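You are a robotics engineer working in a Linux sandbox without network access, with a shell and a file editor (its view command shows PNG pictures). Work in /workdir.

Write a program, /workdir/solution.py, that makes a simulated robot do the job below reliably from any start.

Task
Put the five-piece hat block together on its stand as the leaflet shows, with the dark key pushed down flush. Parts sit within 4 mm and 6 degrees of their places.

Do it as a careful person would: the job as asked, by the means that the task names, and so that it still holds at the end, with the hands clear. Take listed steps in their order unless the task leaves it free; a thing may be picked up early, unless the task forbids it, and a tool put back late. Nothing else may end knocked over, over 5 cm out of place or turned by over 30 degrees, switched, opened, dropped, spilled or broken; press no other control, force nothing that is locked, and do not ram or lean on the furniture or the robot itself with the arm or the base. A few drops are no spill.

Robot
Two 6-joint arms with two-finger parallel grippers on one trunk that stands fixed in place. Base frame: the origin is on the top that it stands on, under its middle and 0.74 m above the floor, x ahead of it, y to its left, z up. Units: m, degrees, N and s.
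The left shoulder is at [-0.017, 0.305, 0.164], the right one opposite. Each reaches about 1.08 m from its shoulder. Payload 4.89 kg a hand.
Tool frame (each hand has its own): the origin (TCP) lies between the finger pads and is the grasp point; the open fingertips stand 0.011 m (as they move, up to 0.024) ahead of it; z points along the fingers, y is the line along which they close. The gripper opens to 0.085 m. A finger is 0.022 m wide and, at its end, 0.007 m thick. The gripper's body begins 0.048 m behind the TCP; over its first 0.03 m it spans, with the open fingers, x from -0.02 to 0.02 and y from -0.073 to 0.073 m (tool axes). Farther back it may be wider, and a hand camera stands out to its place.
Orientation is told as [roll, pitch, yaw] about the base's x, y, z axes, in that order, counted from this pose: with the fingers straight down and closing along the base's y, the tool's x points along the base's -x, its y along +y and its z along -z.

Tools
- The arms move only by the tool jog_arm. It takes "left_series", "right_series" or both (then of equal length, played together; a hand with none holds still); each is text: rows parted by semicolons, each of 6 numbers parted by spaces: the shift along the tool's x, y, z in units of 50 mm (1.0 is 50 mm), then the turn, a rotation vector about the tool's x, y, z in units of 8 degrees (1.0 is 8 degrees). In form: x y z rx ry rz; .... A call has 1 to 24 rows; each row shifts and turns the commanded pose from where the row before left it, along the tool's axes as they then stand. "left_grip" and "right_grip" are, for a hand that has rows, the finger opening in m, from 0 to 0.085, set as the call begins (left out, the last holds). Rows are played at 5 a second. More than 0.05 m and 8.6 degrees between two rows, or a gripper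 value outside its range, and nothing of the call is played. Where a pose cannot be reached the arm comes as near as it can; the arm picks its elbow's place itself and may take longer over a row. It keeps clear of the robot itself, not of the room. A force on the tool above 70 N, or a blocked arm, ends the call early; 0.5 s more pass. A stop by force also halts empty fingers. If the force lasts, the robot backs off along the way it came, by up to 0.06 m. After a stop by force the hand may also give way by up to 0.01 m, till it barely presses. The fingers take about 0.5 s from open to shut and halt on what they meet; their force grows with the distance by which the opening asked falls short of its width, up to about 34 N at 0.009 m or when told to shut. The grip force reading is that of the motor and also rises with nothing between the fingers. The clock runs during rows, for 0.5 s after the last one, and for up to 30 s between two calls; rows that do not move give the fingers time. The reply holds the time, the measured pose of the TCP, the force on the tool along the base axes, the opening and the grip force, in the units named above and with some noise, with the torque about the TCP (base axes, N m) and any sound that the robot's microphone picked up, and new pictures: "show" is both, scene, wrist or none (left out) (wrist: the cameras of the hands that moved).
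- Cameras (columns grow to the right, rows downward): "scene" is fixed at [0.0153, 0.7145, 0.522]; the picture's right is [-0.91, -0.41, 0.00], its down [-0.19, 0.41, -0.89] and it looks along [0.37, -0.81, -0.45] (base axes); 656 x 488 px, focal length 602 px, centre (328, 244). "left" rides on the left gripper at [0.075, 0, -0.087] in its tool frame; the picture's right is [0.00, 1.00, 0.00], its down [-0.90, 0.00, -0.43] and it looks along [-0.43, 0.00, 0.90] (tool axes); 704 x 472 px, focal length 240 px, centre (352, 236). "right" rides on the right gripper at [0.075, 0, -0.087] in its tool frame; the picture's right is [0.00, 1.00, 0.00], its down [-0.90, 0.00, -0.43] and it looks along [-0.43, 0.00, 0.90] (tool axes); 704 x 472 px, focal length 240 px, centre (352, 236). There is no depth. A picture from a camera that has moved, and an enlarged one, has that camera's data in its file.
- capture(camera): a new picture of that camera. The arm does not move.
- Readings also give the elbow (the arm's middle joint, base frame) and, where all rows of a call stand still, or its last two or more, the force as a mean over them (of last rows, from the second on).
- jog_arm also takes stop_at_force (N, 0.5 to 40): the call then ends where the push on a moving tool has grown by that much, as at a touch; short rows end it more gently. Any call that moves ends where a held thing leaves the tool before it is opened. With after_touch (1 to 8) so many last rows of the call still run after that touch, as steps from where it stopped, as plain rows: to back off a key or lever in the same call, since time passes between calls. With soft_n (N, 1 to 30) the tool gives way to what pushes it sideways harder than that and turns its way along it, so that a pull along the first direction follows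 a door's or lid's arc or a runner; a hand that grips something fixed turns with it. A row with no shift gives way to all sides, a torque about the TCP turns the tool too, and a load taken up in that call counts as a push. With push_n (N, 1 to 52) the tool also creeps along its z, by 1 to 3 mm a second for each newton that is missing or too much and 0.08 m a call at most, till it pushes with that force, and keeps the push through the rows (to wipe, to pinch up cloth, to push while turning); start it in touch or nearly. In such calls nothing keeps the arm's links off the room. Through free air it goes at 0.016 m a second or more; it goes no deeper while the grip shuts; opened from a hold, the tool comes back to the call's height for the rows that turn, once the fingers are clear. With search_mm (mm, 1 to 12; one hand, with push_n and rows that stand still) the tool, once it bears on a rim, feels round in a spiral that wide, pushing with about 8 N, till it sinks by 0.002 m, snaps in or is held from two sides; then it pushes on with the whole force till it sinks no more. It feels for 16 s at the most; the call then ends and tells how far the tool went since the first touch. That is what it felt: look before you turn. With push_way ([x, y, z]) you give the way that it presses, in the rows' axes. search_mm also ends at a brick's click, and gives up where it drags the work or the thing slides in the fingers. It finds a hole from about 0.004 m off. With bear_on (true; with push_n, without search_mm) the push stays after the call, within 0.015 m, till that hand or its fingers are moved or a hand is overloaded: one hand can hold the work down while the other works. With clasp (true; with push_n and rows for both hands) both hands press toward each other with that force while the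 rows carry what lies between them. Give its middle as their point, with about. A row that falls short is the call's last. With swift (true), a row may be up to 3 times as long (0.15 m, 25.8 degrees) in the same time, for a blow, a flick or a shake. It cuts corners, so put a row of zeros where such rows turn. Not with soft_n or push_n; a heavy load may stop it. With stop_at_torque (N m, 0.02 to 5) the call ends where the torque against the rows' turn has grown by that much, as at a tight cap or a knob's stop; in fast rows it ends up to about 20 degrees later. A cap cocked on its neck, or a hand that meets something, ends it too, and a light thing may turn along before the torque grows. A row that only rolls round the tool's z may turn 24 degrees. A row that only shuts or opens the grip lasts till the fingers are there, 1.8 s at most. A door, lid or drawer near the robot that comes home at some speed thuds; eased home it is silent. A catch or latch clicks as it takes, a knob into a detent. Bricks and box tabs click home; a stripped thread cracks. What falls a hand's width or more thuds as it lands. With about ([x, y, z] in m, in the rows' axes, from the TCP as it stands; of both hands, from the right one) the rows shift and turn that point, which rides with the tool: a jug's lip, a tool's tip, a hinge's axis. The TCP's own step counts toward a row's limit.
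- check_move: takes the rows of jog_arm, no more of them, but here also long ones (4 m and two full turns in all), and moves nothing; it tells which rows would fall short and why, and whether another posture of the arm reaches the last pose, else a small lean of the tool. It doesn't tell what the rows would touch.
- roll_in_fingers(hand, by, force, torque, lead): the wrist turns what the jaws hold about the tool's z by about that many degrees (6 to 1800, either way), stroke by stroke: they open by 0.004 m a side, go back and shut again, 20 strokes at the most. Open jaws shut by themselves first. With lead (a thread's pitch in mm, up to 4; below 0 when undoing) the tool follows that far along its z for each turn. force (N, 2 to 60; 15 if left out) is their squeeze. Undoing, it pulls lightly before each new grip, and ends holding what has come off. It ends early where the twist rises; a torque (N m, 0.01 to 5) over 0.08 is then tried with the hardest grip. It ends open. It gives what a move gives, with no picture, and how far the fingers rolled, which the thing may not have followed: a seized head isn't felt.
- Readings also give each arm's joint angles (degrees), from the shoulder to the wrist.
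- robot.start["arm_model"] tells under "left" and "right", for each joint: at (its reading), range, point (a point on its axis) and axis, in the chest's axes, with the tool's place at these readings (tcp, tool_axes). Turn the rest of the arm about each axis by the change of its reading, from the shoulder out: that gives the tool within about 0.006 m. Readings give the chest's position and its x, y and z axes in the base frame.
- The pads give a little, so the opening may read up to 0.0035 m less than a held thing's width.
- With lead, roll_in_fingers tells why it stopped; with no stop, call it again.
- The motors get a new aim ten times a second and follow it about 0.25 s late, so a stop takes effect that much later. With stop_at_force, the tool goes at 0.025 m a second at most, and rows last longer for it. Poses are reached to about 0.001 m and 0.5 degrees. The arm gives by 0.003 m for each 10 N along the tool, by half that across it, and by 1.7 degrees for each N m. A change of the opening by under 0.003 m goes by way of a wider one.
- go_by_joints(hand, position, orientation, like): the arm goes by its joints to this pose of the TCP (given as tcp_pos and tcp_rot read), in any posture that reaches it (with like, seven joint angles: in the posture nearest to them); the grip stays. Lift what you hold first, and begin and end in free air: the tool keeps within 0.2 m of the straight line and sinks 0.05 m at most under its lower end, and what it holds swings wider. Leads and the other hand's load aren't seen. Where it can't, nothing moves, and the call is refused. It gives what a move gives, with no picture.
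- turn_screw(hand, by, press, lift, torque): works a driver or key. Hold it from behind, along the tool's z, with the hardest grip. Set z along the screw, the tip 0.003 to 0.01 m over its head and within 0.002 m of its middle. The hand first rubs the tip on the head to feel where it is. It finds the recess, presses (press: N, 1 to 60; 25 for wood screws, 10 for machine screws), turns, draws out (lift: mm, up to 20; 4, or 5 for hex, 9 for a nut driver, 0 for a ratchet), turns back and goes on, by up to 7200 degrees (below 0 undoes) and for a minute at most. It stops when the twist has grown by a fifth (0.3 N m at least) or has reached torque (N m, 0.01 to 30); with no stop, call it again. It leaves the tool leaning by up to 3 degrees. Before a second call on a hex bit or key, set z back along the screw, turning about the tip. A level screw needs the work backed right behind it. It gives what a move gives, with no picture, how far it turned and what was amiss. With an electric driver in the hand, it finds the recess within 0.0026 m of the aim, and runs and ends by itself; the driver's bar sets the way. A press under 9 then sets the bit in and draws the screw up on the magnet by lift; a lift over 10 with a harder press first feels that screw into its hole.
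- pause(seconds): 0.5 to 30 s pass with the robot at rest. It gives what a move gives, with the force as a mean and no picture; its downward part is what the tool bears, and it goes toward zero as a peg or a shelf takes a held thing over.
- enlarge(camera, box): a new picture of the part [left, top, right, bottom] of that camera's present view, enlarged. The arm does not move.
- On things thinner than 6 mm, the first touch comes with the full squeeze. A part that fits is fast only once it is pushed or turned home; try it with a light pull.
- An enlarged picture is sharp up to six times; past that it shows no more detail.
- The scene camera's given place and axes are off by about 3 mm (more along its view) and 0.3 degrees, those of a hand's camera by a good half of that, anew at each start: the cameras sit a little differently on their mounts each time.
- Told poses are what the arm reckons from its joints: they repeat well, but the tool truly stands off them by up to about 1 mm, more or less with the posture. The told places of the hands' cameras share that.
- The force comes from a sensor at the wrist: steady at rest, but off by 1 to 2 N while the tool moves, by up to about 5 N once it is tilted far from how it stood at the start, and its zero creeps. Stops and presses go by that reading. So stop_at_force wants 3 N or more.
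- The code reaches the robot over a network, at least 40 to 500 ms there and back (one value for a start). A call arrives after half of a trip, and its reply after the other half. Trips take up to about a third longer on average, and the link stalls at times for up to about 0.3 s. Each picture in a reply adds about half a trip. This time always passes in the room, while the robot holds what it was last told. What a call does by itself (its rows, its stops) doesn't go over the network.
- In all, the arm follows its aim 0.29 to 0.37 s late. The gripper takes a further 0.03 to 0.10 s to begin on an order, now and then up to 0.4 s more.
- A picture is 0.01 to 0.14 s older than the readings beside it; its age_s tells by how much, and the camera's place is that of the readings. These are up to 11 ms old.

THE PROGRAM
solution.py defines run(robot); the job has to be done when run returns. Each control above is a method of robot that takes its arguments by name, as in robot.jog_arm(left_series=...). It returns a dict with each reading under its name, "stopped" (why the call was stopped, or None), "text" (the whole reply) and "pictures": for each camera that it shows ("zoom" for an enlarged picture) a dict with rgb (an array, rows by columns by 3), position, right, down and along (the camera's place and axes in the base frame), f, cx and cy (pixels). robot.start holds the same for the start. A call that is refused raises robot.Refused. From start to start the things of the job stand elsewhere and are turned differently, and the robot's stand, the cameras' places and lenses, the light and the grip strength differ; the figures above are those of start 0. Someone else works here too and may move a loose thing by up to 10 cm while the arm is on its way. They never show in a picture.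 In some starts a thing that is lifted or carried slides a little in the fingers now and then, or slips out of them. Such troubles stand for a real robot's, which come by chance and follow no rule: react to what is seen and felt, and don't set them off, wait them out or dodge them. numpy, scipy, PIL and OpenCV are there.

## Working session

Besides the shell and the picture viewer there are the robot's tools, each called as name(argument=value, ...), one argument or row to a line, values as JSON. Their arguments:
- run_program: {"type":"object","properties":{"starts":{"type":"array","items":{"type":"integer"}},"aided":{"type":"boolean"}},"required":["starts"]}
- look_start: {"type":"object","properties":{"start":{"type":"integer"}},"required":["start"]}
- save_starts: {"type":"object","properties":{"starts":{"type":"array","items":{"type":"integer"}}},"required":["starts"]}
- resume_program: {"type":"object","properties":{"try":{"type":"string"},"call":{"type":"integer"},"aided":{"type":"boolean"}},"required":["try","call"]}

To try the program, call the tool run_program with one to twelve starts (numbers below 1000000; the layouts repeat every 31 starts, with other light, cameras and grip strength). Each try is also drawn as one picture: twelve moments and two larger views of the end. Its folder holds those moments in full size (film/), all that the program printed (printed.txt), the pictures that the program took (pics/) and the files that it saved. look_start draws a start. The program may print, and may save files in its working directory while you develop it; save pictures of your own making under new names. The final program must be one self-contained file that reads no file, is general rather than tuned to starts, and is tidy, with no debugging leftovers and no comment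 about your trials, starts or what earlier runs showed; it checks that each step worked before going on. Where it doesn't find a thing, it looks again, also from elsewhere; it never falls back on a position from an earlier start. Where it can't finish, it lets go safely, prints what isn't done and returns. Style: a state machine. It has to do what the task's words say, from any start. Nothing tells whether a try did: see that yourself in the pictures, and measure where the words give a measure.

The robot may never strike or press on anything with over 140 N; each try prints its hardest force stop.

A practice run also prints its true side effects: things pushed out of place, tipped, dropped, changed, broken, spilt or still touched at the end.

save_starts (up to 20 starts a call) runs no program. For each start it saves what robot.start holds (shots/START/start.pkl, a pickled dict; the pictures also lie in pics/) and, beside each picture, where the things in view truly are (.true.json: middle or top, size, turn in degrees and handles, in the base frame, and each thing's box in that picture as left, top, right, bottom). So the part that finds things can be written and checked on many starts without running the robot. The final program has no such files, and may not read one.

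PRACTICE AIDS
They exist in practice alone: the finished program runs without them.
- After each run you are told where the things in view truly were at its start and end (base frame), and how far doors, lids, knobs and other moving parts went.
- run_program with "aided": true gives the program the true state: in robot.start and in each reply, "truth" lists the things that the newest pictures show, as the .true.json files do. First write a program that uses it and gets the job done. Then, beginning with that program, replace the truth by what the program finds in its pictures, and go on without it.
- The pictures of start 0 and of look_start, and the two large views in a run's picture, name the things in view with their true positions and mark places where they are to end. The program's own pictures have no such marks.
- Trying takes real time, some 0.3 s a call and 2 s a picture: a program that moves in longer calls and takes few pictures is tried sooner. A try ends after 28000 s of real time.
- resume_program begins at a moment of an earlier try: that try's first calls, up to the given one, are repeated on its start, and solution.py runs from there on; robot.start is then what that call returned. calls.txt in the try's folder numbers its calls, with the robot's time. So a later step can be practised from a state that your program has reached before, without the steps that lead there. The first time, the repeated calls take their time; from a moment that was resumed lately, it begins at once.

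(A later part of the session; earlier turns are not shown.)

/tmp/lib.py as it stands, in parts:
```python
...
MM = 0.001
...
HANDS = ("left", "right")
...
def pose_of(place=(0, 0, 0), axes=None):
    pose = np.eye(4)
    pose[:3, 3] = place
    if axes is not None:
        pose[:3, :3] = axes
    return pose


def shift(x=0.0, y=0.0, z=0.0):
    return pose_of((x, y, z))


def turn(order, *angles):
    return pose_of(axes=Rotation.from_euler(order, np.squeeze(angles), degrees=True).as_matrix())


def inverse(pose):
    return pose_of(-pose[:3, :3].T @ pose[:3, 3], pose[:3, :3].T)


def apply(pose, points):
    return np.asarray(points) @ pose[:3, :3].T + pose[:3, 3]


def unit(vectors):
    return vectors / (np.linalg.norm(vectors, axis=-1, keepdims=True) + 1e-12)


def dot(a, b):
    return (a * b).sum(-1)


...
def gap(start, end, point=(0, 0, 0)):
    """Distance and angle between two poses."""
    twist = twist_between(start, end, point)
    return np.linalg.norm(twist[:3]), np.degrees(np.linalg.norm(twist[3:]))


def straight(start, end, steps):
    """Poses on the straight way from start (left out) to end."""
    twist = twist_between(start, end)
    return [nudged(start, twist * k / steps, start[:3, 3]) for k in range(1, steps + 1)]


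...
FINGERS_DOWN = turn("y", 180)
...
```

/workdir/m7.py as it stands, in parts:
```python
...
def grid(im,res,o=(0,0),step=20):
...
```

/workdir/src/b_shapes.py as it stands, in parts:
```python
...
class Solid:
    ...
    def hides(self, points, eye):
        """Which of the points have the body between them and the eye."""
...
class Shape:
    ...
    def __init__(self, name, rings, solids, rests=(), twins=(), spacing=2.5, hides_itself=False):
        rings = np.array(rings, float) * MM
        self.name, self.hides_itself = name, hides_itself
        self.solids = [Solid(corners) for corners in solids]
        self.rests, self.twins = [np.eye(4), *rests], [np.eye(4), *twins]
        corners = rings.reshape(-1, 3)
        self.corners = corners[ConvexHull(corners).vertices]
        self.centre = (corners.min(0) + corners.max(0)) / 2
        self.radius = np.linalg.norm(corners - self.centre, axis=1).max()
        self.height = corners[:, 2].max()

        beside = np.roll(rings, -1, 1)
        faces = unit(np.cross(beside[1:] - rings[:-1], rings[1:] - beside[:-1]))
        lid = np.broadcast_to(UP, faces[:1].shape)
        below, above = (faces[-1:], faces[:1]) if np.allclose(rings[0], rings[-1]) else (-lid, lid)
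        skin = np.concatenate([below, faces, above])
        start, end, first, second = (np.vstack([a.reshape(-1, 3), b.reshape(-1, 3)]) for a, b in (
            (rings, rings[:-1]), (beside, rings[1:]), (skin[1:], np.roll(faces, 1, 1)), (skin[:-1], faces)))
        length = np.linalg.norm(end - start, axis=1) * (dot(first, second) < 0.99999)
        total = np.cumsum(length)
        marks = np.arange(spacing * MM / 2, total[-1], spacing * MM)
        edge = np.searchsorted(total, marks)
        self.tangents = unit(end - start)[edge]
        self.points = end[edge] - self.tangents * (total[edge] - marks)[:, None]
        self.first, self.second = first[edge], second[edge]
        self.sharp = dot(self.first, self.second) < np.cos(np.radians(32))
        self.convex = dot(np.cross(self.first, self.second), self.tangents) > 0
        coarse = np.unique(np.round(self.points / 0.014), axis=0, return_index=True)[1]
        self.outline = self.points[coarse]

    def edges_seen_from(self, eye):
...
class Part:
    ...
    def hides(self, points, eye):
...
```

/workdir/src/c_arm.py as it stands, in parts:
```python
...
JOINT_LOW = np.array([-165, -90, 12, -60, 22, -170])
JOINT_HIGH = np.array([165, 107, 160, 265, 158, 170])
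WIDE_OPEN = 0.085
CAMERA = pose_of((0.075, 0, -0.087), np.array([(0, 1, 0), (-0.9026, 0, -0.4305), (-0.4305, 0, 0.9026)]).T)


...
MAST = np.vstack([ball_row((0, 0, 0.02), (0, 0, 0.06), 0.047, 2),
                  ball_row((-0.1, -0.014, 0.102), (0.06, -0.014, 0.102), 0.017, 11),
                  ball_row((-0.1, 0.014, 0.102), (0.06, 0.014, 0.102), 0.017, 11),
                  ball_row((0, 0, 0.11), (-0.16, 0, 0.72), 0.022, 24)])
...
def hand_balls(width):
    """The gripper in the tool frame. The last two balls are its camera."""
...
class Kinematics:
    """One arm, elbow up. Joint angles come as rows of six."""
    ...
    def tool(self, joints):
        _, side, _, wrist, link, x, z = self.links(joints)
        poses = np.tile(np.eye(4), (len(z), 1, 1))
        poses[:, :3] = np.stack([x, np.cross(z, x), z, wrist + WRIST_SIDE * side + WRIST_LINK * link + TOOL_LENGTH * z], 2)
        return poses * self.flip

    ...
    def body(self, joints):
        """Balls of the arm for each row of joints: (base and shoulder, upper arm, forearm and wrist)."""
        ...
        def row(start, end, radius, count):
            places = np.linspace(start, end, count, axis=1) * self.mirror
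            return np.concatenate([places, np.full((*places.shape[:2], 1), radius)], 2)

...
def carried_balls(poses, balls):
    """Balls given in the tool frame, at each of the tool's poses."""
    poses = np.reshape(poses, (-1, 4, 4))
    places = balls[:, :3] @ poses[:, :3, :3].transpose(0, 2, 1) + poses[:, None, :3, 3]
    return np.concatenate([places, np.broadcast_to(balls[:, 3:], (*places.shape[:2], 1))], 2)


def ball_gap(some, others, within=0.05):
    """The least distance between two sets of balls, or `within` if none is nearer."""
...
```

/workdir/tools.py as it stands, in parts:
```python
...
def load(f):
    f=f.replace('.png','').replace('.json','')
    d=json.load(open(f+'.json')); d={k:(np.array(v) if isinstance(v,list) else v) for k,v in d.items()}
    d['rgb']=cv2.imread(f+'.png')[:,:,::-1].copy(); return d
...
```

View /workdir/v/m.png

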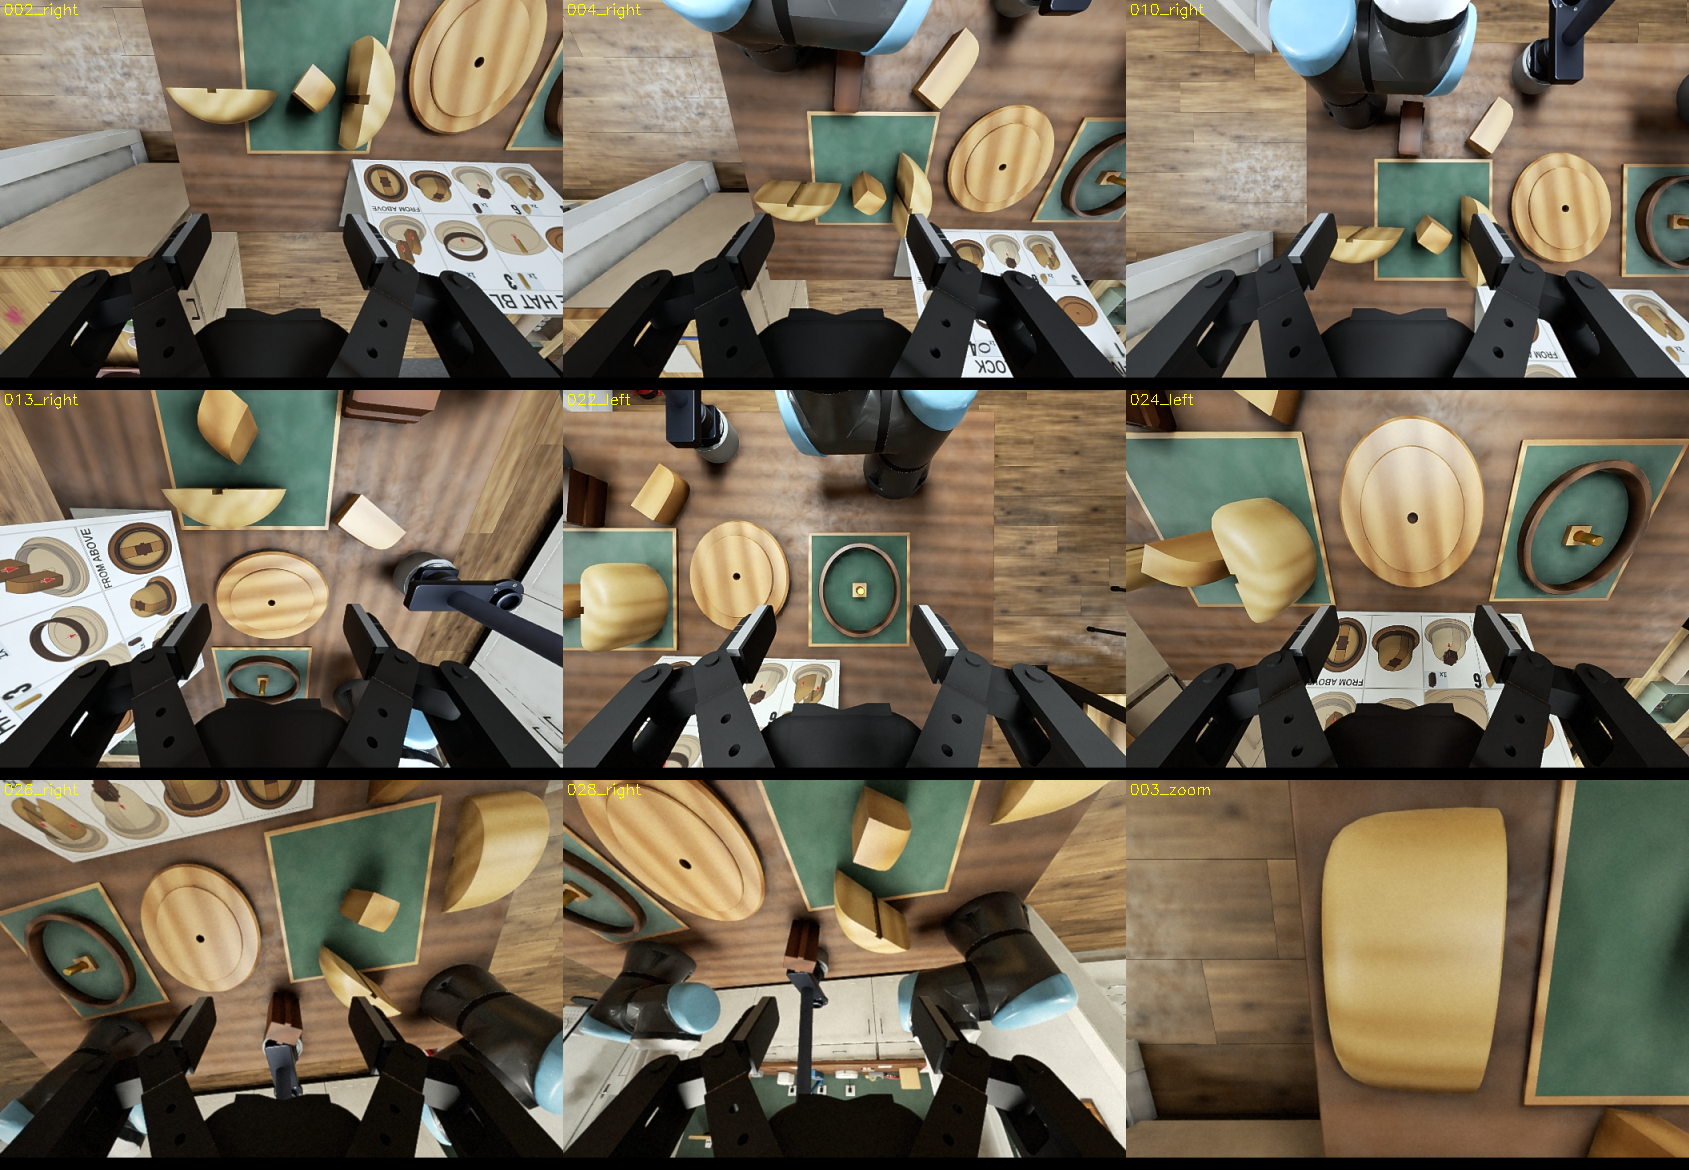

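```bash
cd /workdir && python3 -c "
import pickle,json,numpy as np
for s in range(31):
    d=pickle.load(open(f'shots/{s}/start.pkl','rb'))
    th={}
    for c in ['scene','left','right']:
        for t in json.load(open(f'shots/{s}/pics/000_{c}.true.json'))['things']: th[t['name']]=t
    lf=th.get('hat block leaflet'); cb=[t for n,t in th.items() if 'collar board' in n]
    print(s,'L',np.round(d['left_joint angles']).astype(int)[[0,1,3,4,5,6]],'R',np.round(d['right_joint angles']).astype(int)[[0,1,3,4,5,6]],np.round(d['right_tcp_pos'],2),lf and (lf['centre'],lf['yaw']),cb and (cb[0]['centre'],cb[0]['yaw']))
print(d.keys()); print(th)
"
```

```text
0 L [34 14 82 96 90 34] R [ 0 15 84 99 90  0] [ 0.65 -0.28  0.27] ([0.552, -0.021, 0.133], -90.0) ([0.3, 0.235, 0.01], -90.0)
1 L [ 18  10  92 102  90  18] R [-12   4  88  92  90 -12] [ 0.6  -0.4   0.33] ([0.6, 0.06, 0.133], -90.0) ([0.35, 0.335, 0.01], -90.0)
2 L [ -2   4  97 100  90  -2] R [ 7  3 95 98 90  7] [ 0.55 -0.23  0.29] ([0.6, 0.06, 0.133], -90.0) ([0.345, 0.336, 0.01], -91.0)
3 L [15  6 93 99 90 15] R [ 3 -6 97 91 90  3] [ 0.5  -0.26  0.34] ([0.6, 0.06, 0.133], -90.0) ([0.35, 0.335, 0.01], -90.0)
4 L [18 23 76 99 90 18] R [-10   6  97 103  90 -10] [ 0.6  -0.38  0.26] ([0.55, 0.01, 0.133], -90.0) []
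5 L [20 11 87 98 90 20] R [ -7 -30 126  96  90  -7] [ 0.35 -0.32  0.25] ([0.6, 0.01, 0.133], -90.0) ([0.35, 0.285, 0.01], -90.0)
6 L [ 1 -9 99 90 90  0] R [16  7 91 98 90 16] [ 0.54 -0.14  0.29] ([0.558, 0.083, 0.133], -90.0) ([0.281, 0.376, 0.01], -86.0)
7 L [14  5 88 93 90 14] R [ -2   4  99 103  90  -2] [ 0.57 -0.3   0.26] ([0.6, 0.06, 0.133], -90.0) ([0.35, 0.335, 0.01], -90.0)
8 L [17  8 85 93 90 17] R [  9 -32 119  87  90   9] [ 0.3  -0.24  0.3 ] ([0.6, 0.01, 0.133], -90.0) ([0.343, 0.294, 0.01], -87.0)
9 L [ 5  6 88 94 90  5] R [ 9  5 89 93 90  9] [ 0.56 -0.2   0.32] ([0.61, 0.047, 0.133], -90.0) ([0.345, 0.336, 0.01], -93.0)
10 L [ 0  9 86 96 90  0] R [14  6 94 99 90 14] [ 0.54 -0.16  0.28] ([0.605, 0.066, 0.133], -89.0) ([0.321, 0.342, 0.01], -89.0)
11 L [14  4 90 94 90 14] R [ -7   6  98 104  90  -7] [ 0.6  -0.35  0.25] ([0.607, 0.076, 0.133], -91.0) ([0.35, 0.335, 0.01], -90.0)
12 L [ 10   1 100 101  90  10] R [  3  -6 101  94  90   3] [ 0.5  -0.26  0.31] ([0.61, 0.038, 0.133], -90.0) ([0.35, 0.335, 0.01], -90.0)
13 L [ 16   7  93 101  90  16] R [-6 -5 94 89 90 -6] [ 0.53 -0.33  0.35] ([0.559, -0.017, 0.133], -89.0) ([0.276, 0.278, 0.01], -96.0)
14 L [  2  -7 108 101  90   2] R [  8  -1 100  99  90   8] [ 0.52 -0.22  0.29] ([0.551, 0.103, 0.133], -90.0) ([0.29, 0.392, 0.01], -91.0)
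15 L [18  9 82 91 90 18] R [-12   7  96 103  90 -12] [ 0.61 -0.4   0.26] ([0.6, 0.06, 0.133], -90.0) ([0.35, 0.335, 0.01], -90.0)
16 L [  9   1 104 105  90   9] R [10  0 90 89 90  9] [ 0.52 -0.21  0.35] ([0.555, 0.063, 0.133], -90.0) ([0.28, 0.345, 0.01], -88.0)
17 L [ -1   4  96 100  90  -1] R [12  2 90 93 90 12] [ 0.53 -0.18  0.33] ([0.599, 0.058, 0.133], -91.0) ([0.338, 0.343, 0.01], -89.0)
18 L [21 13 77 90 90 22] R [-19 -25 120  95  90 -19] [ 0.4  -0.39  0.27] ([0.603, -0.061, 0.133], -90.0) ([0.322, 0.232, 0.01], -95.0)
19 L [  6  -3 101  98  90   6] R [ 8 13 82 95 90  8] [ 0.62 -0.21  0.3 ] ([0.6, 0.06, 0.133], -90.0) ([0.337, 0.336, 0.01], -96.0)
20 L [14 14 80 94 90 14] R [  1   7  96 103  90   1] [ 0.59 -0.28  0.25] ([0.6, 0.06, 0.133], -90.0) []
21 L [18  8 86 94 90 18] R [ 2  0 99 99 90  2] [ 0.54 -0.27  0.29] ([0.551, 0.111, 0.133], -90.0) []
22 L [10  0 91 91 90 10] R [-6  7 85 92 90 -6] [ 0.61 -0.34  0.33] ([0.558, 0.071, 0.133], -91.0) ([0.295, 0.34, 0.01], -89.0)
23 L [17  7 84 91 90 17] R [-11   2  93  95  90 -11] [ 0.58 -0.39  0.31] ([0.6, 0.06, 0.133], -90.0) ([0.334, 0.322, 0.01], -89.0)
24 L [23 15 76 90 90 23] R [-13   9  95 104  90 -13] [ 0.62 -0.41  0.25] ([0.604, 0.034, 0.133], -91.0) []
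25 L [15  6 93 99 90 15] R [-9  7 87 94 90 -9] [ 0.62 -0.37  0.32] ([0.55, 0.01, 0.133], -90.0) ([0.3, 0.285, 0.01], -90.0)
26 L [ 7 -3 98 95 90  7] R [-8 12 81 93 90 -8] [ 0.65 -0.37  0.32] ([0.613, 0.065, 0.133], -86.0) ([0.35, 0.335, 0.01], -90.0)
27 L [  0  10  90 100  90   0] R [ 21 -17 118 101  90  21] [ 0.35 -0.17  0.25] ([0.609, 0.077, 0.133], -91.0) ([0.35, 0.335, 0.01], -90.0)
28 L [ 14   6  96 102  90  14] R [ -8   9  90 100  90  -8] [ 0.63 -0.37  0.28] ([0.607, 0.067, 0.133], -89.0) ([0.333, 0.336, 0.01], -86.0)
29 L [18  9 84 93 90 18] R [-14 -20 118  97  90 -14] [ 0.42 -0.37  0.27] ([0.605, -0.025, 0.133], -89.0) ([0.35, 0.235, 0.01], -90.0)
30 L [ 13   4  98 103  90  13] R [13  4 93 97 90 13] [ 0.53 -0.17  0.3 ] ([0.561, 0.058, 0.133], -91.0) ([0.3, 0.335, 0.01], -90.0)
dict_keys(['stopped', 'text', 'time', 'left_tcp_pos', 'left_tcp_rot', 'left_contact_force', 'left_moment', 'left_width', 'left_grasp_force', 'left_joint angles', 'left_elbow', 'right_tcp_pos', 'right_tcp_rot', 'right_contact_force', 'right_moment', 'right_width', 'right_grasp_force', 'right_joint angles', 'right_elbow', 'chest position', 'chest axes', 'pictures', 'arm_model'])
{'hat block stand': {'name': 'hat block stand', 'centre': [0.295, 0.06, 0.015], 'size': [0.228, 0.256, 0.03], 'yaw': -90.0, 'tilt': 0, 'foot_top_z': [0.0, 0.03], 'box': [455, 0, 646, 89]}, 'oval block collar': {'name': 'oval block collar', 'centre': [0.263, 0.363, 0.02], 'size': [0.186, 0.214, 0.024], 'yaw': -79.0, 'tilt': 0, 'foot_top_z': [0.008, 0.032]}, 'brass block peg': {'name': 'brass block peg', 'centre': [0.237, 0.202, 0.024], 'size': [0.016, 0.016, 0.048], 'yaw': 29.0, 'tilt': 0, 'foot_top_z': [0.0, 0.048]}, 'long block piece': {'name': 'long block piece', 'centre': [0.411, -0.227, 0.063], 'size': [0.058, 0.18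, 0.11], 'yaw': -82.0, 'tilt': 0, 'foot_top_z': [0.008, 0.118], 'box': [267, 0, 340, 151]}, 'short block piece': {'name': 'short block piece', 'centre': [0.221, -0.2, 0.063], 'size': [0.043, 0.062, 0.11], 'yaw': -167.0, 'tilt': 0, 'foot_top_z': [0.008, 0.118]}, 'dark block key': {'name': 'dark block key', 'centre': [0.164, -0.107, 0.063], 'size': [0.054, 0.063, 0.11], 'yaw': 126.0, 'tilt': 0, 'foot_top_z': [0.008, 0.118]}, 'hat block leaflet': {'name': 'hat block leaflet', 'centre': [0.561, 0.058, 0.133], 'size': [0.42, 0.193, 0.265], 'yaw': -91.0, 'tilt': 0, 'foot_top_z': [0.0, 0.265], 'box': [361, 122, 704, 358]}, 'collar board': {'name': 'collar board', 'centre': [0.3, 0.335, 0.01], 'size': [0.24, 0.27, 0.02], 'yaw': -90.0, 'tilt': 0, 'foot_top_z': [0.0, 0.02], 'box': [629, 0, 704, 101]}, 'block piece board': {'name': 'block piece board', 'centre': [0.3, -0.235, 0.004], 'size': [0.28, 0.29, 0.008], 'yaw': -90.0, 'tilt': 0, 'foot_top_z': [0.0, 0.008], 'box': [185, 0, 415, 109]}}
```

```bash
cd /workdir && cat > src/d_view.py <<'EOF'


# ---------------------------------------------------------------------------------------------
# Pictures
# ---------------------------------------------------------------------------------------------

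class View:
    """One picture, with its camera's pose and the robot's own depth in it."""

    def __init__(self, picture, robot_balls):
        axes = np.array([picture["right"], picture["down"], picture["along"]]).T
        self.pose = pose_of(picture["position"], Rotation.from_matrix(axes).as_matrix())
        self.focal, self.middle = picture["f"], np.array([picture["cx"], picture["cy"]]) - 0.5
        self.rgb = np.ascontiguousarray(picture["rgb"])
        self.size = np.array(self.rgb.shape[1::-1])

        pixels = np.stack(np.meshgrid(*(np.arange(0, n, 4) + 1.5 for n in self.size)), -1)
        rays = unit(np.dstack([(pixels - self.middle) / self.focal, np.ones(pixels.shape[:2])])).astype(np.float32)
        self.robot_depth = np.full(pixels.shape[:2], np.inf, np.float32)
        for centre, radius in zip(apply(inverse(self.pose), robot_balls[:, :3]), robot_balls[:, 3] + 1.5 * MM):
            if centre[2] > 0 and centre @ centre > radius ** 2:
                covered = rays @ centre.astype(np.float32) > np.sqrt(centre @ centre - radius ** 2)
                self.robot_depth[covered] = np.minimum(self.robot_depth[covered], np.linalg.norm(centre) - radius)

    @property
    def eye(self):
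        return self.pose[:3, 3]

    def project(self, points):
        local = apply(inverse(self.pose), points)
        return self.middle + self.focal * local[..., :2] / local[..., 2:].clip(1e-3)

    def shows(self, points):
        """Which of the points are in the picture and not behind the robot."""
        pixels = self.project(points)
        cells = pixels.clip(0, self.size - 1).astype(int) // 4
        inside = ((pixels > 3) & (pixels < self.size - 4)).all(-1)
        return inside & (self.robot_depth[cells[..., 1], cells[..., 0]] > np.linalg.norm(points - self.eye, axis=-1))
EOF
cat > src/f_cell.py <<'EOF'


# ---------------------------------------------------------------------------------------------
# Moving
# ---------------------------------------------------------------------------------------------

class Setback(Exception):
    """A step did not work. The state machine goes on from what it then sees."""


class Arm:
    """One arm's latest readings, what it holds, and its calls to the robot."""

    def __init__(self, robot, hand):
        self.robot, self.hand, self.model = robot, hand, Kinematics(hand)
        self.load = None        # the part in the fingers
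        self.grasp = None       # its pose in the tool frame
        self.read(robot.start)

    def read(self, reply):
        self.pose = pose_of(reply[f"{self.hand}_tcp_pos"]) @ turn("xyz", *reply[f"{self.hand}_tcp_rot"]) @ FINGERS_DOWN
        self.joints = np.delete(np.array(reply[f"{self.hand}_joint angles"], float), 2)
        self.width = float(np.clip(reply[f"{self.hand}_width"], 0, WIDE_OPEN))
        self.force = np.array(reply[f"{self.hand}_contact_force"], float)
        if self.load:
            self.load.pose = self.pose @ self.grasp

    def balls(self):
        return np.vstack([*(part[0] for part in self.model.body(self.joints)), carried_balls(self.pose, hand_balls(self.width))[0]])

    def rows_to(self, poses):
        steps = [inverse(a) @ b for a, b in zip([self.pose, *poses], poses)]
        rows = [np.r_[step[:3, 3] / 0.05, Rotation.from_matrix(step[:3, :3]).as_rotvec(degrees=True) / 8] for step in steps]
        return "; ".join(" ".join(f"{value:.5f}" for value in row) for row in rows)

    def play(self, poses, grip=None, **options):
        """Go through the poses, one a row. Returns why the robot stopped early, if it did."""
        if grip is not None:
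            options[f"{self.hand}_grip"] = float(np.clip(grip, 0, WIDE_OPEN))
        for first in range(0, len(poses), 24):
            reply = self.robot.jog_arm(**{f"{self.hand}_series": self.rows_to(poses[first:first + 24])}, **options)
            self.read(reply)
            if reply["stopped"]:
                return reply["stopped"]
            distance, angle = gap(self.pose, poses[first:first + 24][-1])
            if "push_n" not in options and (distance > 0.012 or angle > 3):
                return "the arm fell short"
        return None

    def line(self, goal, step=0.02, **options):
        distance, angle = gap(self.pose, goal)
        return self.play(straight(self.pose, goal, int(max(distance / step, angle / 4)) + 1), **options)

    def rest(self, rows=2, **options):
        return self.play([self.pose] * rows, **options)

    def settle(self, goal):
        """Take out the last fraction of a millimetre."""
        for _ in range(3):
            distance, angle = gap(self.pose, goal)
            if distance < 0.25 * MM and angle < 0.15:
                return
            if self.line(goal, step=0.005):
                raise Setback(f"the {self.hand} arm could not get to its pose")

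    def travel(self, route):
        """Follow a list of joint waypoints, easing in and out of each leg."""
        pace = 0.6 if self.load else 1.0
        for start, end in zip(route, route[1:]):
            poses = self.model.tool(np.linspace(start, end, 25))
            distance, angle = np.max([gap(a, b) for a, b in zip(poses, poses[1:])], 0) * 24
            rows = int(max(distance / 0.038, angle / 6, np.abs(end - start).max() / 8) / pace) + 3
            speed = np.minimum(np.minimum(np.arange(1, rows + 1), np.arange(rows, 0, -1)), 3)
            stopped = self.play(list(self.model.tool(start + np.outer(np.cumsum(speed) / speed.sum(), end - start))))
            if stopped:
                raise Setback(f"the {self.hand} arm was stopped on its way: {stopped}")


class Cell:
    """Both arms and the things on the table: plans motions that keep clear, and takes pictures."""

    def __init__(self, robot):
        self.robot = robot
        self.arms = [Arm(robot, hand) for hand in HANDS]
        self.things = []
        self.ceiling = 0.28     # the height below which unknown things may stand
        self.random = np.random.default_rng(0)

    def other(self, arm):
        return self.arms[self.arms[0] is arm]

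    def room(self, arm, joints, width=None, load=None, touching=(), floor=None, slack=0.008, alone=False):
        """How much nearer than allowed the arm comes to anything (below 0), at these rows of joints.

        load: (part, grasp) in place of what the arm holds now; touching: parts that the fingers or
        the load may touch; slack: the distance that hand and load keep; alone: ignore the other arm.
        """
        joints = np.atleast_2d(joints)
        if not ((joints > JOINT_LOW) & (joints < JOINT_HIGH)).all():
            return -1.0
        part, grasp = load or (arm.load, arm.grasp)
        tools = arm.model.tool(joints)
        root, upper, outer = arm.model.body(joints)
        hand = carried_balls(tools, hand_balls(arm.width if width is None else width))
        held = carried_balls(tools, np.c_[apply(grasp, part.shape.skin), np.zeros(len(part.shape.skin))]) if part else hand[:, :0]
        links = np.concatenate([root, upper, outer], 1).reshape(-1, 4)
        front = np.concatenate([hand, held], 1)
        ends = front.reshape(-1, 4)

        gaps = [(hand[..., 2] - hand[..., 3]).min() - (self.ceiling + slack if floor is None else floor),
                (outer[..., 2] - outer[..., 3]).min() - self.ceiling - 0.015]
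        if part and floor is None:
            gaps.append(held[..., 2].min() - self.ceiling - slack)
        if min(gaps) < 0:
            return min(gaps)
        for thing in self.things:
            if thing is not part and thing.pose is not None and thing is not self.other(arm).load:
                gaps.append(thing.distance(links[:, :3], links[:, 3], 0.02) - 0.004)
                if thing not in touching:
                    gaps.append(thing.distance(ends[:, :3], ends[:, 3], slack + 0.02) - slack)
                if min(gaps) < 0:
                    return min(gaps)
        gaps += [ball_gap(links, MAST) - 0.02, ball_gap(ends, MAST) - min(0.012, 2 * slack)]
        if not alone:
            gaps.append(ball_gap(np.vstack([links, ends]), self.other(arm).balls()) - 0.03)
        for k in range(0, len(joints), 2):
            gaps.append(ball_gap(np.vstack([front[k], outer[k, -8:]]), np.vstack([root[k], upper[k]])) - 0.015)
            gaps.append(ball_gap(front[k], outer[k, :9]) - 0.01)
        return min(gaps)

    def leg_is_free(self, arm, start, end, **how):
        ends = arm.model.tool([start, end])
        steps = int(max(gap(*ends)[0] / 0.012, np.abs(end - start).max() / 3)) + 2
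        rows = np.linspace(start, end, steps)
        return self.room(arm, rows[::5], **how) >= 0 and self.room(arm, rows, **how) >= 0

    def route(self, arm, goal, start=None, **how):
        """Joint waypoints that lead to the goal without touching anything, or None."""
        start = arm.joints if start is None else start
        ends = arm.model.tool([start, goal])
        ways = [[start, goal]]
        for height in ends[:, 2, 3].max() + np.array([0, 0.04, 0.09, 0.15, 0.24]):
            raised = arm.model.joints([shift(z=height - end[2, 3]) @ end for end in ends])
            ways += [[start, raised[0], goal], [start, raised[1], goal], [start, *raised, goal]]
        for _ in range(20):
            via = np.r_[start[0] + (goal[0] - start[0]) * self.random.random(), (start + goal)[1:] / 2]
            via[1:] += self.random.normal((-5, -20, -20, 0, 0), (15, 20, 25, 15, 20))
            ways.append([start, via, goal])
        tried = {}

        def free(a, b):
            key = (a.tobytes(), b.tobytes())
            if key not in tried:
                tried[key] = np.isfinite([a, b]).all() and self.leg_is_free(arm, a, b, **how)
            return tried[key]

        for way in ways:
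            if all(free(a, b) for a, b in zip(way, way[1:])):
                return [way[0]] + [b for a, b in zip(way, way[1:]) if np.abs(b - a).max() > 0.01]
        return None

    def robot_balls(self, without_camera_of=None):
        return np.vstack([MAST, *(arm.balls()[:-2 if arm is without_camera_of else None] for arm in self.arms)])

    def picture(self, arm, around=None):
        """A view from the arm's camera: the whole picture, or an enlargement round some points."""
        balls = self.robot_balls(arm)
        if around is None:
            return View(self.robot.capture(camera=arm.hand)["pictures"][arm.hand], balls)
        local = apply(inverse(arm.pose @ CAMERA), around)
        pixels = (HAND_PICTURE / 2 + arm.focal * local[:, :2] / local[:, 2:].clip(0.02)).clip(0, HAND_PICTURE)
        half = np.array([4 / 3, 1]) * max(45, (np.ptp(pixels, axis=0) / 2 * (3 / 4, 1)).max() + 8)
        half = np.minimum(half, HAND_PICTURE / 2)
        middle = ((pixels.min(0) + pixels.max(0)) / 2).clip(half, HAND_PICTURE - half)
        box = [int(value) for value in (*(middle - half), *(middle + half))]
        return View(self.robot.enlarge(camera=arm.hand, box=box)["pictures"]["zoom"], balls)

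    def viewpoint(self, arm, spots, distance, earlier, keep_base=False):
        """A route to a pose from which the arm's camera sees the spots well and from a new side."""
        count = 6000 if keep_base else 1200
        dip, bearing, roll = np.radians(self.random.uniform((35, 0, 0), (90, 360, 360), (count, 3))).T
        forward = -np.stack([np.cos(dip) * np.cos(bearing), np.cos(dip) * np.sin(bearing), np.sin(dip)], 1)
        right = unit(np.cross(forward, np.stack([np.cos(roll), np.sin(roll), 0 * roll], 1)))
        cameras = np.tile(np.eye(4), (count, 1, 1))
        eyes = spots[self.random.integers(len(spots), size=count)] - forward * distance * self.random.uniform(0.9, 1.4, (count, 1))
        cameras[:, :3] = np.stack([right, np.cross(forward, right), forward, eyes], 2)
        joints = arm.model.joints(cameras @ turn("x", -16) @ inverse(CAMERA))
        joints = joints[((joints > JOINT_LOW) & (joints < JOINT_HIGH)).all(1)]
        if keep_base:
            joints = joints[np.abs(joints[:, 0] - arm.joints[0]) < 8]
            joints[:, 0] = arm.joints[0]
        tools = arm.model.tool(joints)
        joints = joints[tools[:, 2, 2] < -0.55]
        cameras = arm.model.tool(joints) @ CAMERA

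        offsets = spots - cameras[:, None, :3, 3]
        local, rays = offsets @ cameras[:, :3, :3], unit(offsets)
        depth = local[..., 2]
        merit = ((np.abs(local[..., 0]) < 1.2 * depth) & (local[..., 1] > -0.85 * depth) & (local[..., 1] < 0.08 * depth)) * 1.0
        merit *= np.minimum(1, distance / np.linalg.norm(offsets, axis=2)) ** 2
        for view in earlier:
            apart = np.degrees(np.arccos(dot(rays, unit(spots - view.eye)).clip(-1, 1)))
            worth = view.shows(spots) * np.minimum(1, distance / np.linalg.norm(spots - view.eye, axis=1)) ** 2
            merit *= 1 - worth * (1 - 0.65 * np.minimum(1, apart / 45))
        effort = 1 + np.abs(joints - arm.joints) @ (2, 1, 1, 1, 1, 0.7) / 900
        ranked = []
        for k in np.argsort(-merit.sum(1) / effort)[:250]:
            if len(ranked) < 25 and self.room(arm, joints[k], slack=0.02) >= 0:
                eye = cameras[k, :3, 3]
                balls = np.vstack([MAST, self.other(arm).balls(), *(part[0] for part in arm.model.body(joints[k])[:2])])
                along = (rays[k] @ (balls[:, :3] - eye).T).clip(0, np.linalg.norm(offsets[k], axis=1)[:, None])
                hidden = (np.linalg.norm(eye + along[..., None] * rays[k][:, None] - balls[:, :3], axis=2) < balls[:, 3]).any(1)
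                for thing in self.things:
                    if thing.pose is not None and thing.distance(spots) > 0:
                        hidden |= thing.hides(spots, eye)
                ranked.append((-merit[k, ~hidden].sum() / effort[k], k))
        for worth, k in sorted(ranked):
            route = self.route(arm, joints[k]) if worth < 0 else None
            if route:
                return route
        return None
EOF
python3 - <<'EOF'
import re
p='/workdir/src/b_shapes.py'; s=open(p).read()
s=s.replace("""        coarse = np.unique(np.round(self.points / 0.014), axis=0, return_index=True)[1]
        self.outline = self.points[coarse]
""","""        grid = np.mgrid[tuple(slice(a, b, 0.008) for a, b in zip(corners.min(0), corners.max(0)))].reshape(3, -1).T
        depth = np.min([solid.distance(grid) for solid in self.solids], 0)
        surface = np.vstack([self.points, grid[(depth < 1e-4) & (depth > -0.008)]])
        self.skin = surface[np.unique(np.round(surface / 0.018), axis=0, return_index=True)[1]]
""")
open(p,'w').write(s)
p='/workdir/src/c_arm.py'; s=open(p).read()
s=s.replace("WIDE_OPEN = 0.085\n","WIDE_OPEN = 0.085\nHAND_PICTURE = np.array([704, 472])\n")
open(p,'w').write(s)
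p='/workdir/src/f_cell.py'; s=open(p).read()
s=s.replace("""        self.load = None        # the part in the fingers
""","""        self.focal = robot.start["pictures"][hand]["f"]
        self.load = None        # the part in the fingers
""")
open(p,'w').write(s)
EOF
cat > build.py <<'EOF'
import sys,glob
# build.py [dev files...] -> solution.py ; lib.py always holds the plain concatenation
src=''.join(open(f).read() for f in sorted(glob.glob('/workdir/src/*.py')))
open('/workdir/lib.py','w').write(src)
if sys.argv[1:]!=['lib']:
    open('/workdir/solution.py','w').write(src+''.join('\n\n'+open(f).read() for f in sys.argv[1:]))
EOF
cat > dev/survey.py <<'EOF'
import pickle,time
_init=View.__init__
LOG=[]
def _rec(self,picture,balls):
    _init(self,picture,balls); LOG.append(({k:v for k,v in picture.items()},balls))
View.__init__=_rec
def run(robot):
    cell=Cell(robot)
    views=[View(robot.start['pictures']['scene'],cell.robot_balls())]
    spots=np.mgrid[0:0.66:0.065,-0.5:0.5:0.07,0.05:0.06].reshape(3,-1).T
    spots=spots[(np.hypot(spots[:,0]-0.06,np.abs(spots[:,1])-0.42)>0.15)&((spots[:,0]<0.5)|(spots[:,1]<-0.12))]
    for arm in cell.arms:
        print(arm.line(shift(z=0.42-arm.pose[2,3])@arm.pose,step=0.04))
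    for k in range(10):
        arm=cell.arms[k%2]; t=time.process_time()
        route=cell.viewpoint(arm,spots,0.42,views[1:],keep_base=True)
        t=time.process_time()-t
        if route is None: print('no route'); continue
        try: arm.travel(route)
        except Setback as e: print(e)
        arm.rest(1)
        views.append(cell.picture(arm))
        print(k,len(route),round(t,1),np.round(arm.joints-route[-1],1),arm.joints.round(),views[-1].eye.round(2))
    pickle.dump(LOG,open('views.pkl','wb'))
EOF
python3 build.py dev/survey.py
cat > fake.py <<'EOF'
"""kinematic stand-in for the robot, for checking plans offline"""
import pickle,json,numpy as np,lib
from lib import *
class Refused(Exception): pass
class Fake:
    Refused=Refused
    def __init__(s,n):
        s.start=pickle.load(open(f'/workdir/shots/{n}/start.pkl','rb')); s.r=dict(s.start); s.calls=0
        s.T={h:pose_of(s.r[h+'_tcp_pos'])@turn('xyz',*s.r[h+'_tcp_rot'])@FINGERS_DOWN for h in HANDS}
    def jog_arm(s,**k):
        s.calls+=1
        for h in HANDS:
            if h+'_series' in k:
                rows=[np.array(r.split(),float) for r in k[h+'_series'].split(';')]; assert 1<=len(rows)<=24
                for r in rows:
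                    assert np.linalg.norm(r[:3])<=1 and np.linalg.norm(r[3:])*8<=8.6,r
                    s.T[h]=s.T[h]@pose_of(r[:3]*.05,Rotation.from_rotvec(r[3:]*8,degrees=True).as_matrix())
                s.r[h+'_tcp_pos']=s.T[h][:3,3]; s.r[h+'_tcp_rot']=Rotation.from_matrix((s.T[h]@inverse(FINGERS_DOWN))[:3,:3]).as_euler('xyz',degrees=True)
                s.r[h+'_joint angles']=np.insert(Kinematics(h).joints(s.T[h])[0],2,0)
                if h+'_grip' in k: s.r[h+'_width']=k[h+'_grip']
        return dict(s.r)
    def capture(s,camera):
        p=dict(s.start['pictures'][camera]); C=s.T[camera]@CAMERA
        p['right'],p['down'],p['along'],p['position']=C[:3].T
        return {'pictures':{camera:p}}
    def enlarge(s,camera,box):
        return {'pictures':{'zoom':s.capture(camera)['pictures'][camera]}}
EOF
cd /tmp && time python3 -c "
import sys; sys.path.insert(0,'/workdir')
import fake,solution
solution.run(fake.Fake(4))"
```

```text
None
None
0 2 0.2 [-0.  0.  0.  0. -0. -0.] [18. 23. 64. 52. 80. 13.] [0.48 0.1  0.44]
1 2 0.1 [ 0.  0. -0. -0. -0.  0.] [-10.   6.  74.  58.  81. -24.] [ 0.48 -0.36  0.5 ]
2 2 0.1 [ 0.  0. -0. -0.  0.  0.] [ 18. -38. 113.  68.  85.   0.] [0.13 0.24 0.44]
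3 2 0.1 [-0.  0. -0. -0.  0. -0.] [-10. -34.  97.  59.  73. -49.] [ 0.23 -0.32  0.53]
4 2 0.1 [-0. -0.  0. -0. -0.  0.] [ 18.  17.  76.  71.  54. -95.] [0.53 0.1  0.35]
5 2 0.1 [ 0. -0.  0.  0. -0. -0.] [ -10.   46.   21.   30.   64. -148.] [ 0.78 -0.38  0.39]
6 2 0.1 [ 0. -0.  0. -0. -0. -0.] [  18.   25.   61.   61.   53. -151.] [0.63 0.03 0.37]
7 2 0.1 [-0.  0.  0. -0.  0. -0.] [-10.  40.  33.  43.  90. -87.] [ 0.71 -0.48  0.42]
8 2 0.1 [-0. -0.  0. -0. -0. -0.] [  18.   39.   40.   34.   91. -156.] [0.66 0.12 0.35]
9 2 0.1 [-0. -0.  0.  0. -0. -0.] [ -10.  -27.  113.   59.   56. -118.] [ 0.33 -0.3   0.36]
real	0m1.459s
user	0m1.679s
sys	0m0.080s
```

run_program(
  starts=[4,6,14,20],
  aided=true,
)

```text
start 4: the program ran to its end; ended at 51 s after 32 calls; force stops 0; side effects: none; picture: runs/008_start4/film.png
truly, at the start (base frame, m): hat block stand middle [0.295, 0.01, 0.015], turned -90.0 degrees; oval block collar middle [0.252, 0.316, 0.02], turned -7.0 degrees; brass block peg middle [0.178, 0.17, 0.032], turned -120.0 degrees; long block piece middle [0.365, -0.419, 0.063], turned -132.0 degrees; short block piece middle [0.092, -0.115, 0.055], turned 45.0 degrees; long block piece middle [0.399, -0.259, 0.063], turned -83.0 degrees; short block piece middle [0.012, -0.217, 0.055], turned 171.0 degrees; dark block key middle [0.195, -0.323, 0.063], turned -113.0 degrees; hat block leaflet middle [0.55, 0.01, 0.133], turned -90.0 degrees; block piece board middle [0.3, -0.285, 0.004], turned -90.0 degrees
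truly, at the end (base frame, m): hat block stand middle [0.295, 0.01, 0.015], turned -90.0 degrees; oval block collar middle [0.252, 0.316, 0.02], turned -7.0 degrees; brass block peg middle [0.178, 0.17, 0.032], turned -120.0 degrees; long block piece middle [0.365, -0.419, 0.063], turned -132.0 degrees; short block piece middle [0.092, -0.115, 0.055], turned 45.0 degrees; long block piece middle [0.399, -0.259, 0.063], turned -83.0 degrees; short block piece middle [0.012, -0.217, 0.055], turned 171.0 degrees; dark block key middle [0.195, -0.323, 0.063], turned -113.0 degrees; hat block leaflet middle [0.55, 0.01, 0.133], turned -90.0 degrees; block piece board middle [0.3, -0.285, 0.004], turned -90.0 degrees; collar board middle [0.283, 0.283, 0.01], turned -93.0 degrees
None
None
0 2 0.1 [ 0.   0.2 -0.1 -0.1  0.   0. ] [18. 23. 64. 52. 80. 13.] [0.48 0.1  0.44]
1 2 0.1 [ 0.   0.1 -0.   0.1 -0.1  0.1] [-10.   6.  74.  58.  80. -24.] [ 0.48 -0.36  0.5 ]
2 2 0.1 [-0.1 -0.   0.2  0.1 -0.   0.2] [ 18. -38. 113.  68.  85.   1.] [0.13 0.24 0.44]
3 2 0.1 [-0.2  0.1 -0.  -0.2 -0.1 -0.3] [-10. -34.  97.  59.  73. -50.] [ 0.23 -0.33  0.53]
4 2 0.1 [ 0.2 -0.1  0.   0.1 -0.1  0.2] [ 18.  16.  76.  72.  54. -95.] [0.53 0.09 0.36]
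5 2 0.1 [ 0.  -0.7  1.2  0.8  0.   0.1] [ -10.   45.   22.   30.   64. -148.] [ 0.78 -0.38  0.4 ]
6 2 0.1 [ 0.   0.  -0.   0.   0.  -0.5] [  18.   25.   61.   61.   53. -152.] [0.63 0.03 0.37]
7 2 0.1 [ 0.   0.2 -0.4 -0.2  0.1 -0.2] [-10.  40.  33.  43.  90. -87.] [ 0.72 -0.48  0.42]
8 2 0.1 [ 0.   0.  -0.  -0.1  0.   0.1] [  18.   39.   40.   34.   91. -155.] [0.66 0.12 0.35]
9 2 0.1 [ 0.3  0.   0.   0.4 -0.2  0.6] [ -10.  -27.  113.   60.   56. -117.] [ 0.33 -0.3   0.36]

start 6: the program ran to its end; ended at 67 s after 35 calls; force stops 0; side effects: none; picture: runs/008_start6/film.png
truly, at the start (base frame, m): hat block stand middle [0.295, 0.11, 0.015], turned -90.0 degrees; oval block collar middle [0.281, 0.376, 0.02], turned -86.0 degrees; brass block peg middle [0.281, 0.376, 0.032], turned -86.0 degrees; long block piece middle [0.174, -0.206, 0.063], turned 168.0 degrees; short block piece middle [0.482, -0.239, 0.055], turned -98.0 degrees; long block piece middle [0.346, -0.416, 0.029], turned -175.0 degrees; short block piece middle [0.301, -0.196, 0.063], turned 152.0 degrees; dark block key middle [0.106, -0.02, 0.055], turned 151.0 degrees; hat block leaflet middle [0.558, 0.083, 0.133], turned -90.0 degrees; block piece board middle [0.3, -0.185, 0.004], turned -90.0 degrees; collar board middle [0.281, 0.376, 0.01], turned -86.0 degrees
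truly, at the end (base frame, m): hat block stand middle [0.295, 0.11, 0.015], turned -90.0 degrees; oval block collar middle [0.281, 0.376, 0.02], turned -86.0 degrees; brass block peg middle [0.281, 0.376, 0.032], turned -86.0 degrees; long block piece middle [0.174, -0.206, 0.063], turned 168.0 degrees; short block piece middle [0.482, -0.239, 0.055], turned -98.0 degrees; long block piece middle [0.346, -0.416, 0.029], turned -175.0 degrees; short block piece middle [0.301, -0.196, 0.063], turned 152.0 degrees; dark block key middle [0.106, -0.02, 0.055], turned 151.0 degrees; hat block leaflet middle [0.558, 0.083, 0.133], turned -90.0 degrees; block piece board middle [0.3, -0.185, 0.004], turned -90.0 degrees
None
None
0 2 0.1 [ 0.2  0.3 -0.2 -0.2  0.2  0.3] [  1. -38. 116.  83.  74. -14.] [0.22 0.26 0.43]
1 2 0.1 [ 0.   0.  -0.1 -0.2 -0.  -0.1] [ 16.  12.  74.  63.  88. -18.] [ 0.45 -0.19  0.45]
2 2 0.1 [-0.2 -0.  -0.  -0.  -0.2 -0.3] [ 1.  9. 80. 67. 81. -4.] [0.48 0.26 0.43]
3 2 0.1 [-0.2  0.1  0.  -0.1 -0.  -0.2] [ 16. -36. 116.  81.  79.  -3.] [ 0.17 -0.22  0.43]
4 2 0.1 [ 0.1 -0.1  0.1  0.3  0.   0.5] [   1.    1.   91.   62.   57. -160.] [0.53 0.22 0.37]
5 2 0.1 [ 0.  -0.1  0.  -0.   0.   0. ] [ 16.  41.  35.  50. 103. -30.] [ 0.64 -0.19  0.44]
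6 2 0.1 [ 0.1  0.4 -0.1 -0.   0.2 -0.3] [  1. -52. 118.  73.  70.  36.] [0.13 0.19 0.46]
7 2 0.1 [ 0.  -0.   0.2  0.  -0.1 -0.2] [  16.    4.   83.   61.   58. -142.] [ 0.48 -0.11  0.4 ]
8 2 0.1 [-0.2 -0.3  0.5  0.2 -0.2  0.2] [   1.   28.   50.   39.   70. -164.] [0.68 0.25 0.4 ]
9 2 0.1 [ 0.  -0.2  0.2  0.2  0.   0.2] [ 16. -45. 118.  79.  95. -37.] [ 0.16 -0.31  0.43]

start 14: the program ran to its end; ended at 57 s after 35 calls; force stops 0; side effects: none; picture: runs/008_start14/film.png
truly, at the start (base frame, m): hat block stand middle [0.301, 0.099, 0.015], turned -91.0 degrees; oval block collar middle [0.29, 0.392, 0.02], turned -91.0 degrees; brass block peg middle [0.35, 0.249, 0.024], turned -120.0 degrees; long block piece middle [0.398, -0.367, 0.058], turned -78.0 degrees; short block piece middle [0.511, -0.203, 0.022], turned -89.0 degrees; long block piece middle [0.202, -0.076, 0.063], turned -99.0 degrees; short block piece middle [0.041, -0.175, 0.055], turned 4.0 degrees; dark block key middle [0.273, -0.409, 0.027], turned -75.0 degrees; hat block leaflet middle [0.551, 0.103, 0.133], turned -90.0 degrees; collar board middle [0.29, 0.392, 0.01], turned -91.0 degrees; block piece board middle [0.3, -0.185, 0.004], turned -90.0 degrees
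truly, at the end (base frame, m): hat block stand middle [0.301, 0.099, 0.015], turned -91.0 degrees; oval block collar middle [0.29, 0.392, 0.02], turned -91.0 degrees; brass block peg middle [0.35, 0.249, 0.024], turned -120.0 degrees; long block piece middle [0.398, -0.367, 0.058], turned -78.0 degrees; short block piece middle [0.511, -0.203, 0.022], turned -89.0 degrees; long block piece middle [0.202, -0.076, 0.063], turned -99.0 degrees; short block piece middle [0.041, -0.175, 0.055], turned 4.0 degrees; dark block key middle [0.273, -0.409, 0.027], turned -75.0 degrees; hat block leaflet middle [0.551, 0.103, 0.133], turned -90.0 degrees; block piece board middle [0.3, -0.185, 0.004], turned -90.0 degrees
None
None
0 2 0.1 [ 0.3  0.3 -0.2 -0.   0.3  0.3] [  2. -38. 116.  83.  74. -14.] [0.22 0.26 0.43]
1 2 0.1 [ 0.1  0.2 -0.3 -0.3 -0.  -0. ] [  8.   6.  73.  65.  85. -20.] [ 0.46 -0.24  0.51]
2 2 0.1 [-0.2 -0.   0.3  0.1 -0.4 -0.6] [ 2.  9. 81. 67. 81. -4.] [0.48 0.26 0.43]
3 2 0.1 [-0.2 -0.2  0.3  0.2 -0.1 -0.1] [  8. -37. 116.  81.  79.  -3.] [ 0.2  -0.24  0.42]
4 2 0.1 [ 0.1 -0.   0.  -0.   0.1 -0. ] [   2.    1.   91.   61.   57. -160.] [0.53 0.21 0.37]
5 2 0.1 [ 0.  -0.4  0.7  0.7 -0.  -0. ] [  8.  21.  52.  55.  90. 165.] [ 0.68 -0.18  0.48]
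6 2 0.1 [-0.2 -0.2  0.3  0.2 -0.3 -0.4] [   2.   33.   48.   45.   62. -141.] [0.71 0.24 0.36]
7 2 0.1 [ 0.   0.2 -0.2 -0.2 -0.   0.3] [  8. -30. 115.  68.  63.  50.] [ 0.22 -0.14  0.45]
8 2 0.1 [ 0.1  0.1 -0.3 -0.2  0.2  0.6] [   2.   29.   49.   38.   70. -164.] [0.68 0.24 0.4 ]
9 2 0.1 [-0.1  0.  -0.1 -0.2 -0.2 -0.1] [  8. -27. 103.  74.  99. -80.] [ 0.32 -0.35  0.49]

start 20: the program ran to its end; ended at 62 s after 36 calls; force stops 0; side effects: none; picture: runs/008_start20/film.png
truly, at the start (base frame, m): hat block stand middle [0.358, 0.062, 0.015], turned -88.0 degrees; oval block collar middle [0.327, 0.343, 0.02], turned -97.0 degrees; brass block peg middle [0.349, 0.196, 0.017], turned 160.0 degrees; long block piece middle [0.303, -0.37, 0.063], turned -65.0 degrees; short block piece middle [0.457, -0.347, 0.063], turned -6.0 degrees; long block piece middle [0.273, -0.115, 0.063], turned 98.0 degrees; short block piece middle [0.455, -0.224, 0.063], turned -65.0 degrees; dark block key middle [0.333, -0.221, 0.063], turned 157.0 degrees; hat block leaflet middle [0.6, 0.06, 0.133], turned -90.0 degrees; block piece board middle [0.343, -0.238, 0.004], turned -91.0 degrees
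truly, at the end (base frame, m): hat block stand middle [0.358, 0.062, 0.015], turned -88.0 degrees; oval block collar middle [0.327, 0.343, 0.02], turned -97.0 degrees; brass block peg middle [0.349, 0.196, 0.017], turned 160.0 degrees; long block piece middle [0.303, -0.37, 0.063], turned -65.0 degrees; short block piece middle [0.457, -0.347, 0.063], turned -6.0 degrees; long block piece middle [0.273, -0.115, 0.063], turned 98.0 degrees; short block piece middle [0.455, -0.224, 0.063], turned -65.0 degrees; dark block key middle [0.333, -0.221, 0.063], turned 157.0 degrees; hat block leaflet middle [0.6, 0.06, 0.133], turned -90.0 degrees; collar board middle [0.327, 0.343, 0.01], turned -97.0 degrees; block piece board middle [0.343, -0.238, 0.004], turned -91.0 degrees
None
None
0 2 0.1 [ 0.  -0.1  0.  -0.1  0.  -0.1] [14. 23. 64. 52. 80. 13.] [0.5  0.13 0.44]
1 2 0.1 [-0.1 -0.   0.1 -0.  -0.2 -0.2] [  1.   6.  74.  58.  80. -24.] [ 0.46 -0.28  0.5 ]
2 2 0.1 [ 0.3  0.1  0.1  0.3 -0.   0.6] [ 14. -38. 113.  68.  85.   1.] [0.15 0.24 0.44]
3 2 0.1 [ 0.2  0.2  0.   0.1  0.3 -0. ] [  1. -36. 116.  81.  79.  -3.] [ 0.22 -0.26  0.43]
4 2 0.1 [ 0.  -0.3  0.7  0.6 -0.   0.4] [  14.   29.   48.   57.   58. -150.] [0.69 0.07 0.43]
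5 2 0.1 [ 0.  -0.2  0.2  0.3 -0.1  0.1] [  1.  21.  51.  54.  90. 165.] [ 0.7  -0.25  0.48]
6 2 0.1 [ 0.   0.2 -0.4 -0.3 -0.  -0.4] [  14.   34.   48.   44.   62. -141.] [0.65 0.1  0.36]
7 2 0.1 [ 0.  -0.1  0.2  0.  -0.1 -0.1] [  1. -69. 124.  54.  54.   6.] [ 0.   -0.19  0.42]
8 2 0.1 [0.1 0.  0.1 0.1 0.1 0.2] [  14.   39.   40.   34.   91. -155.] [0.68 0.16 0.35]
9 2 0.1 [ 0.2  0.1  0.  -0.   0.1 -0.1] [  1.  37.  40.  43.  96. 145.] [ 0.74 -0.24  0.37]
```

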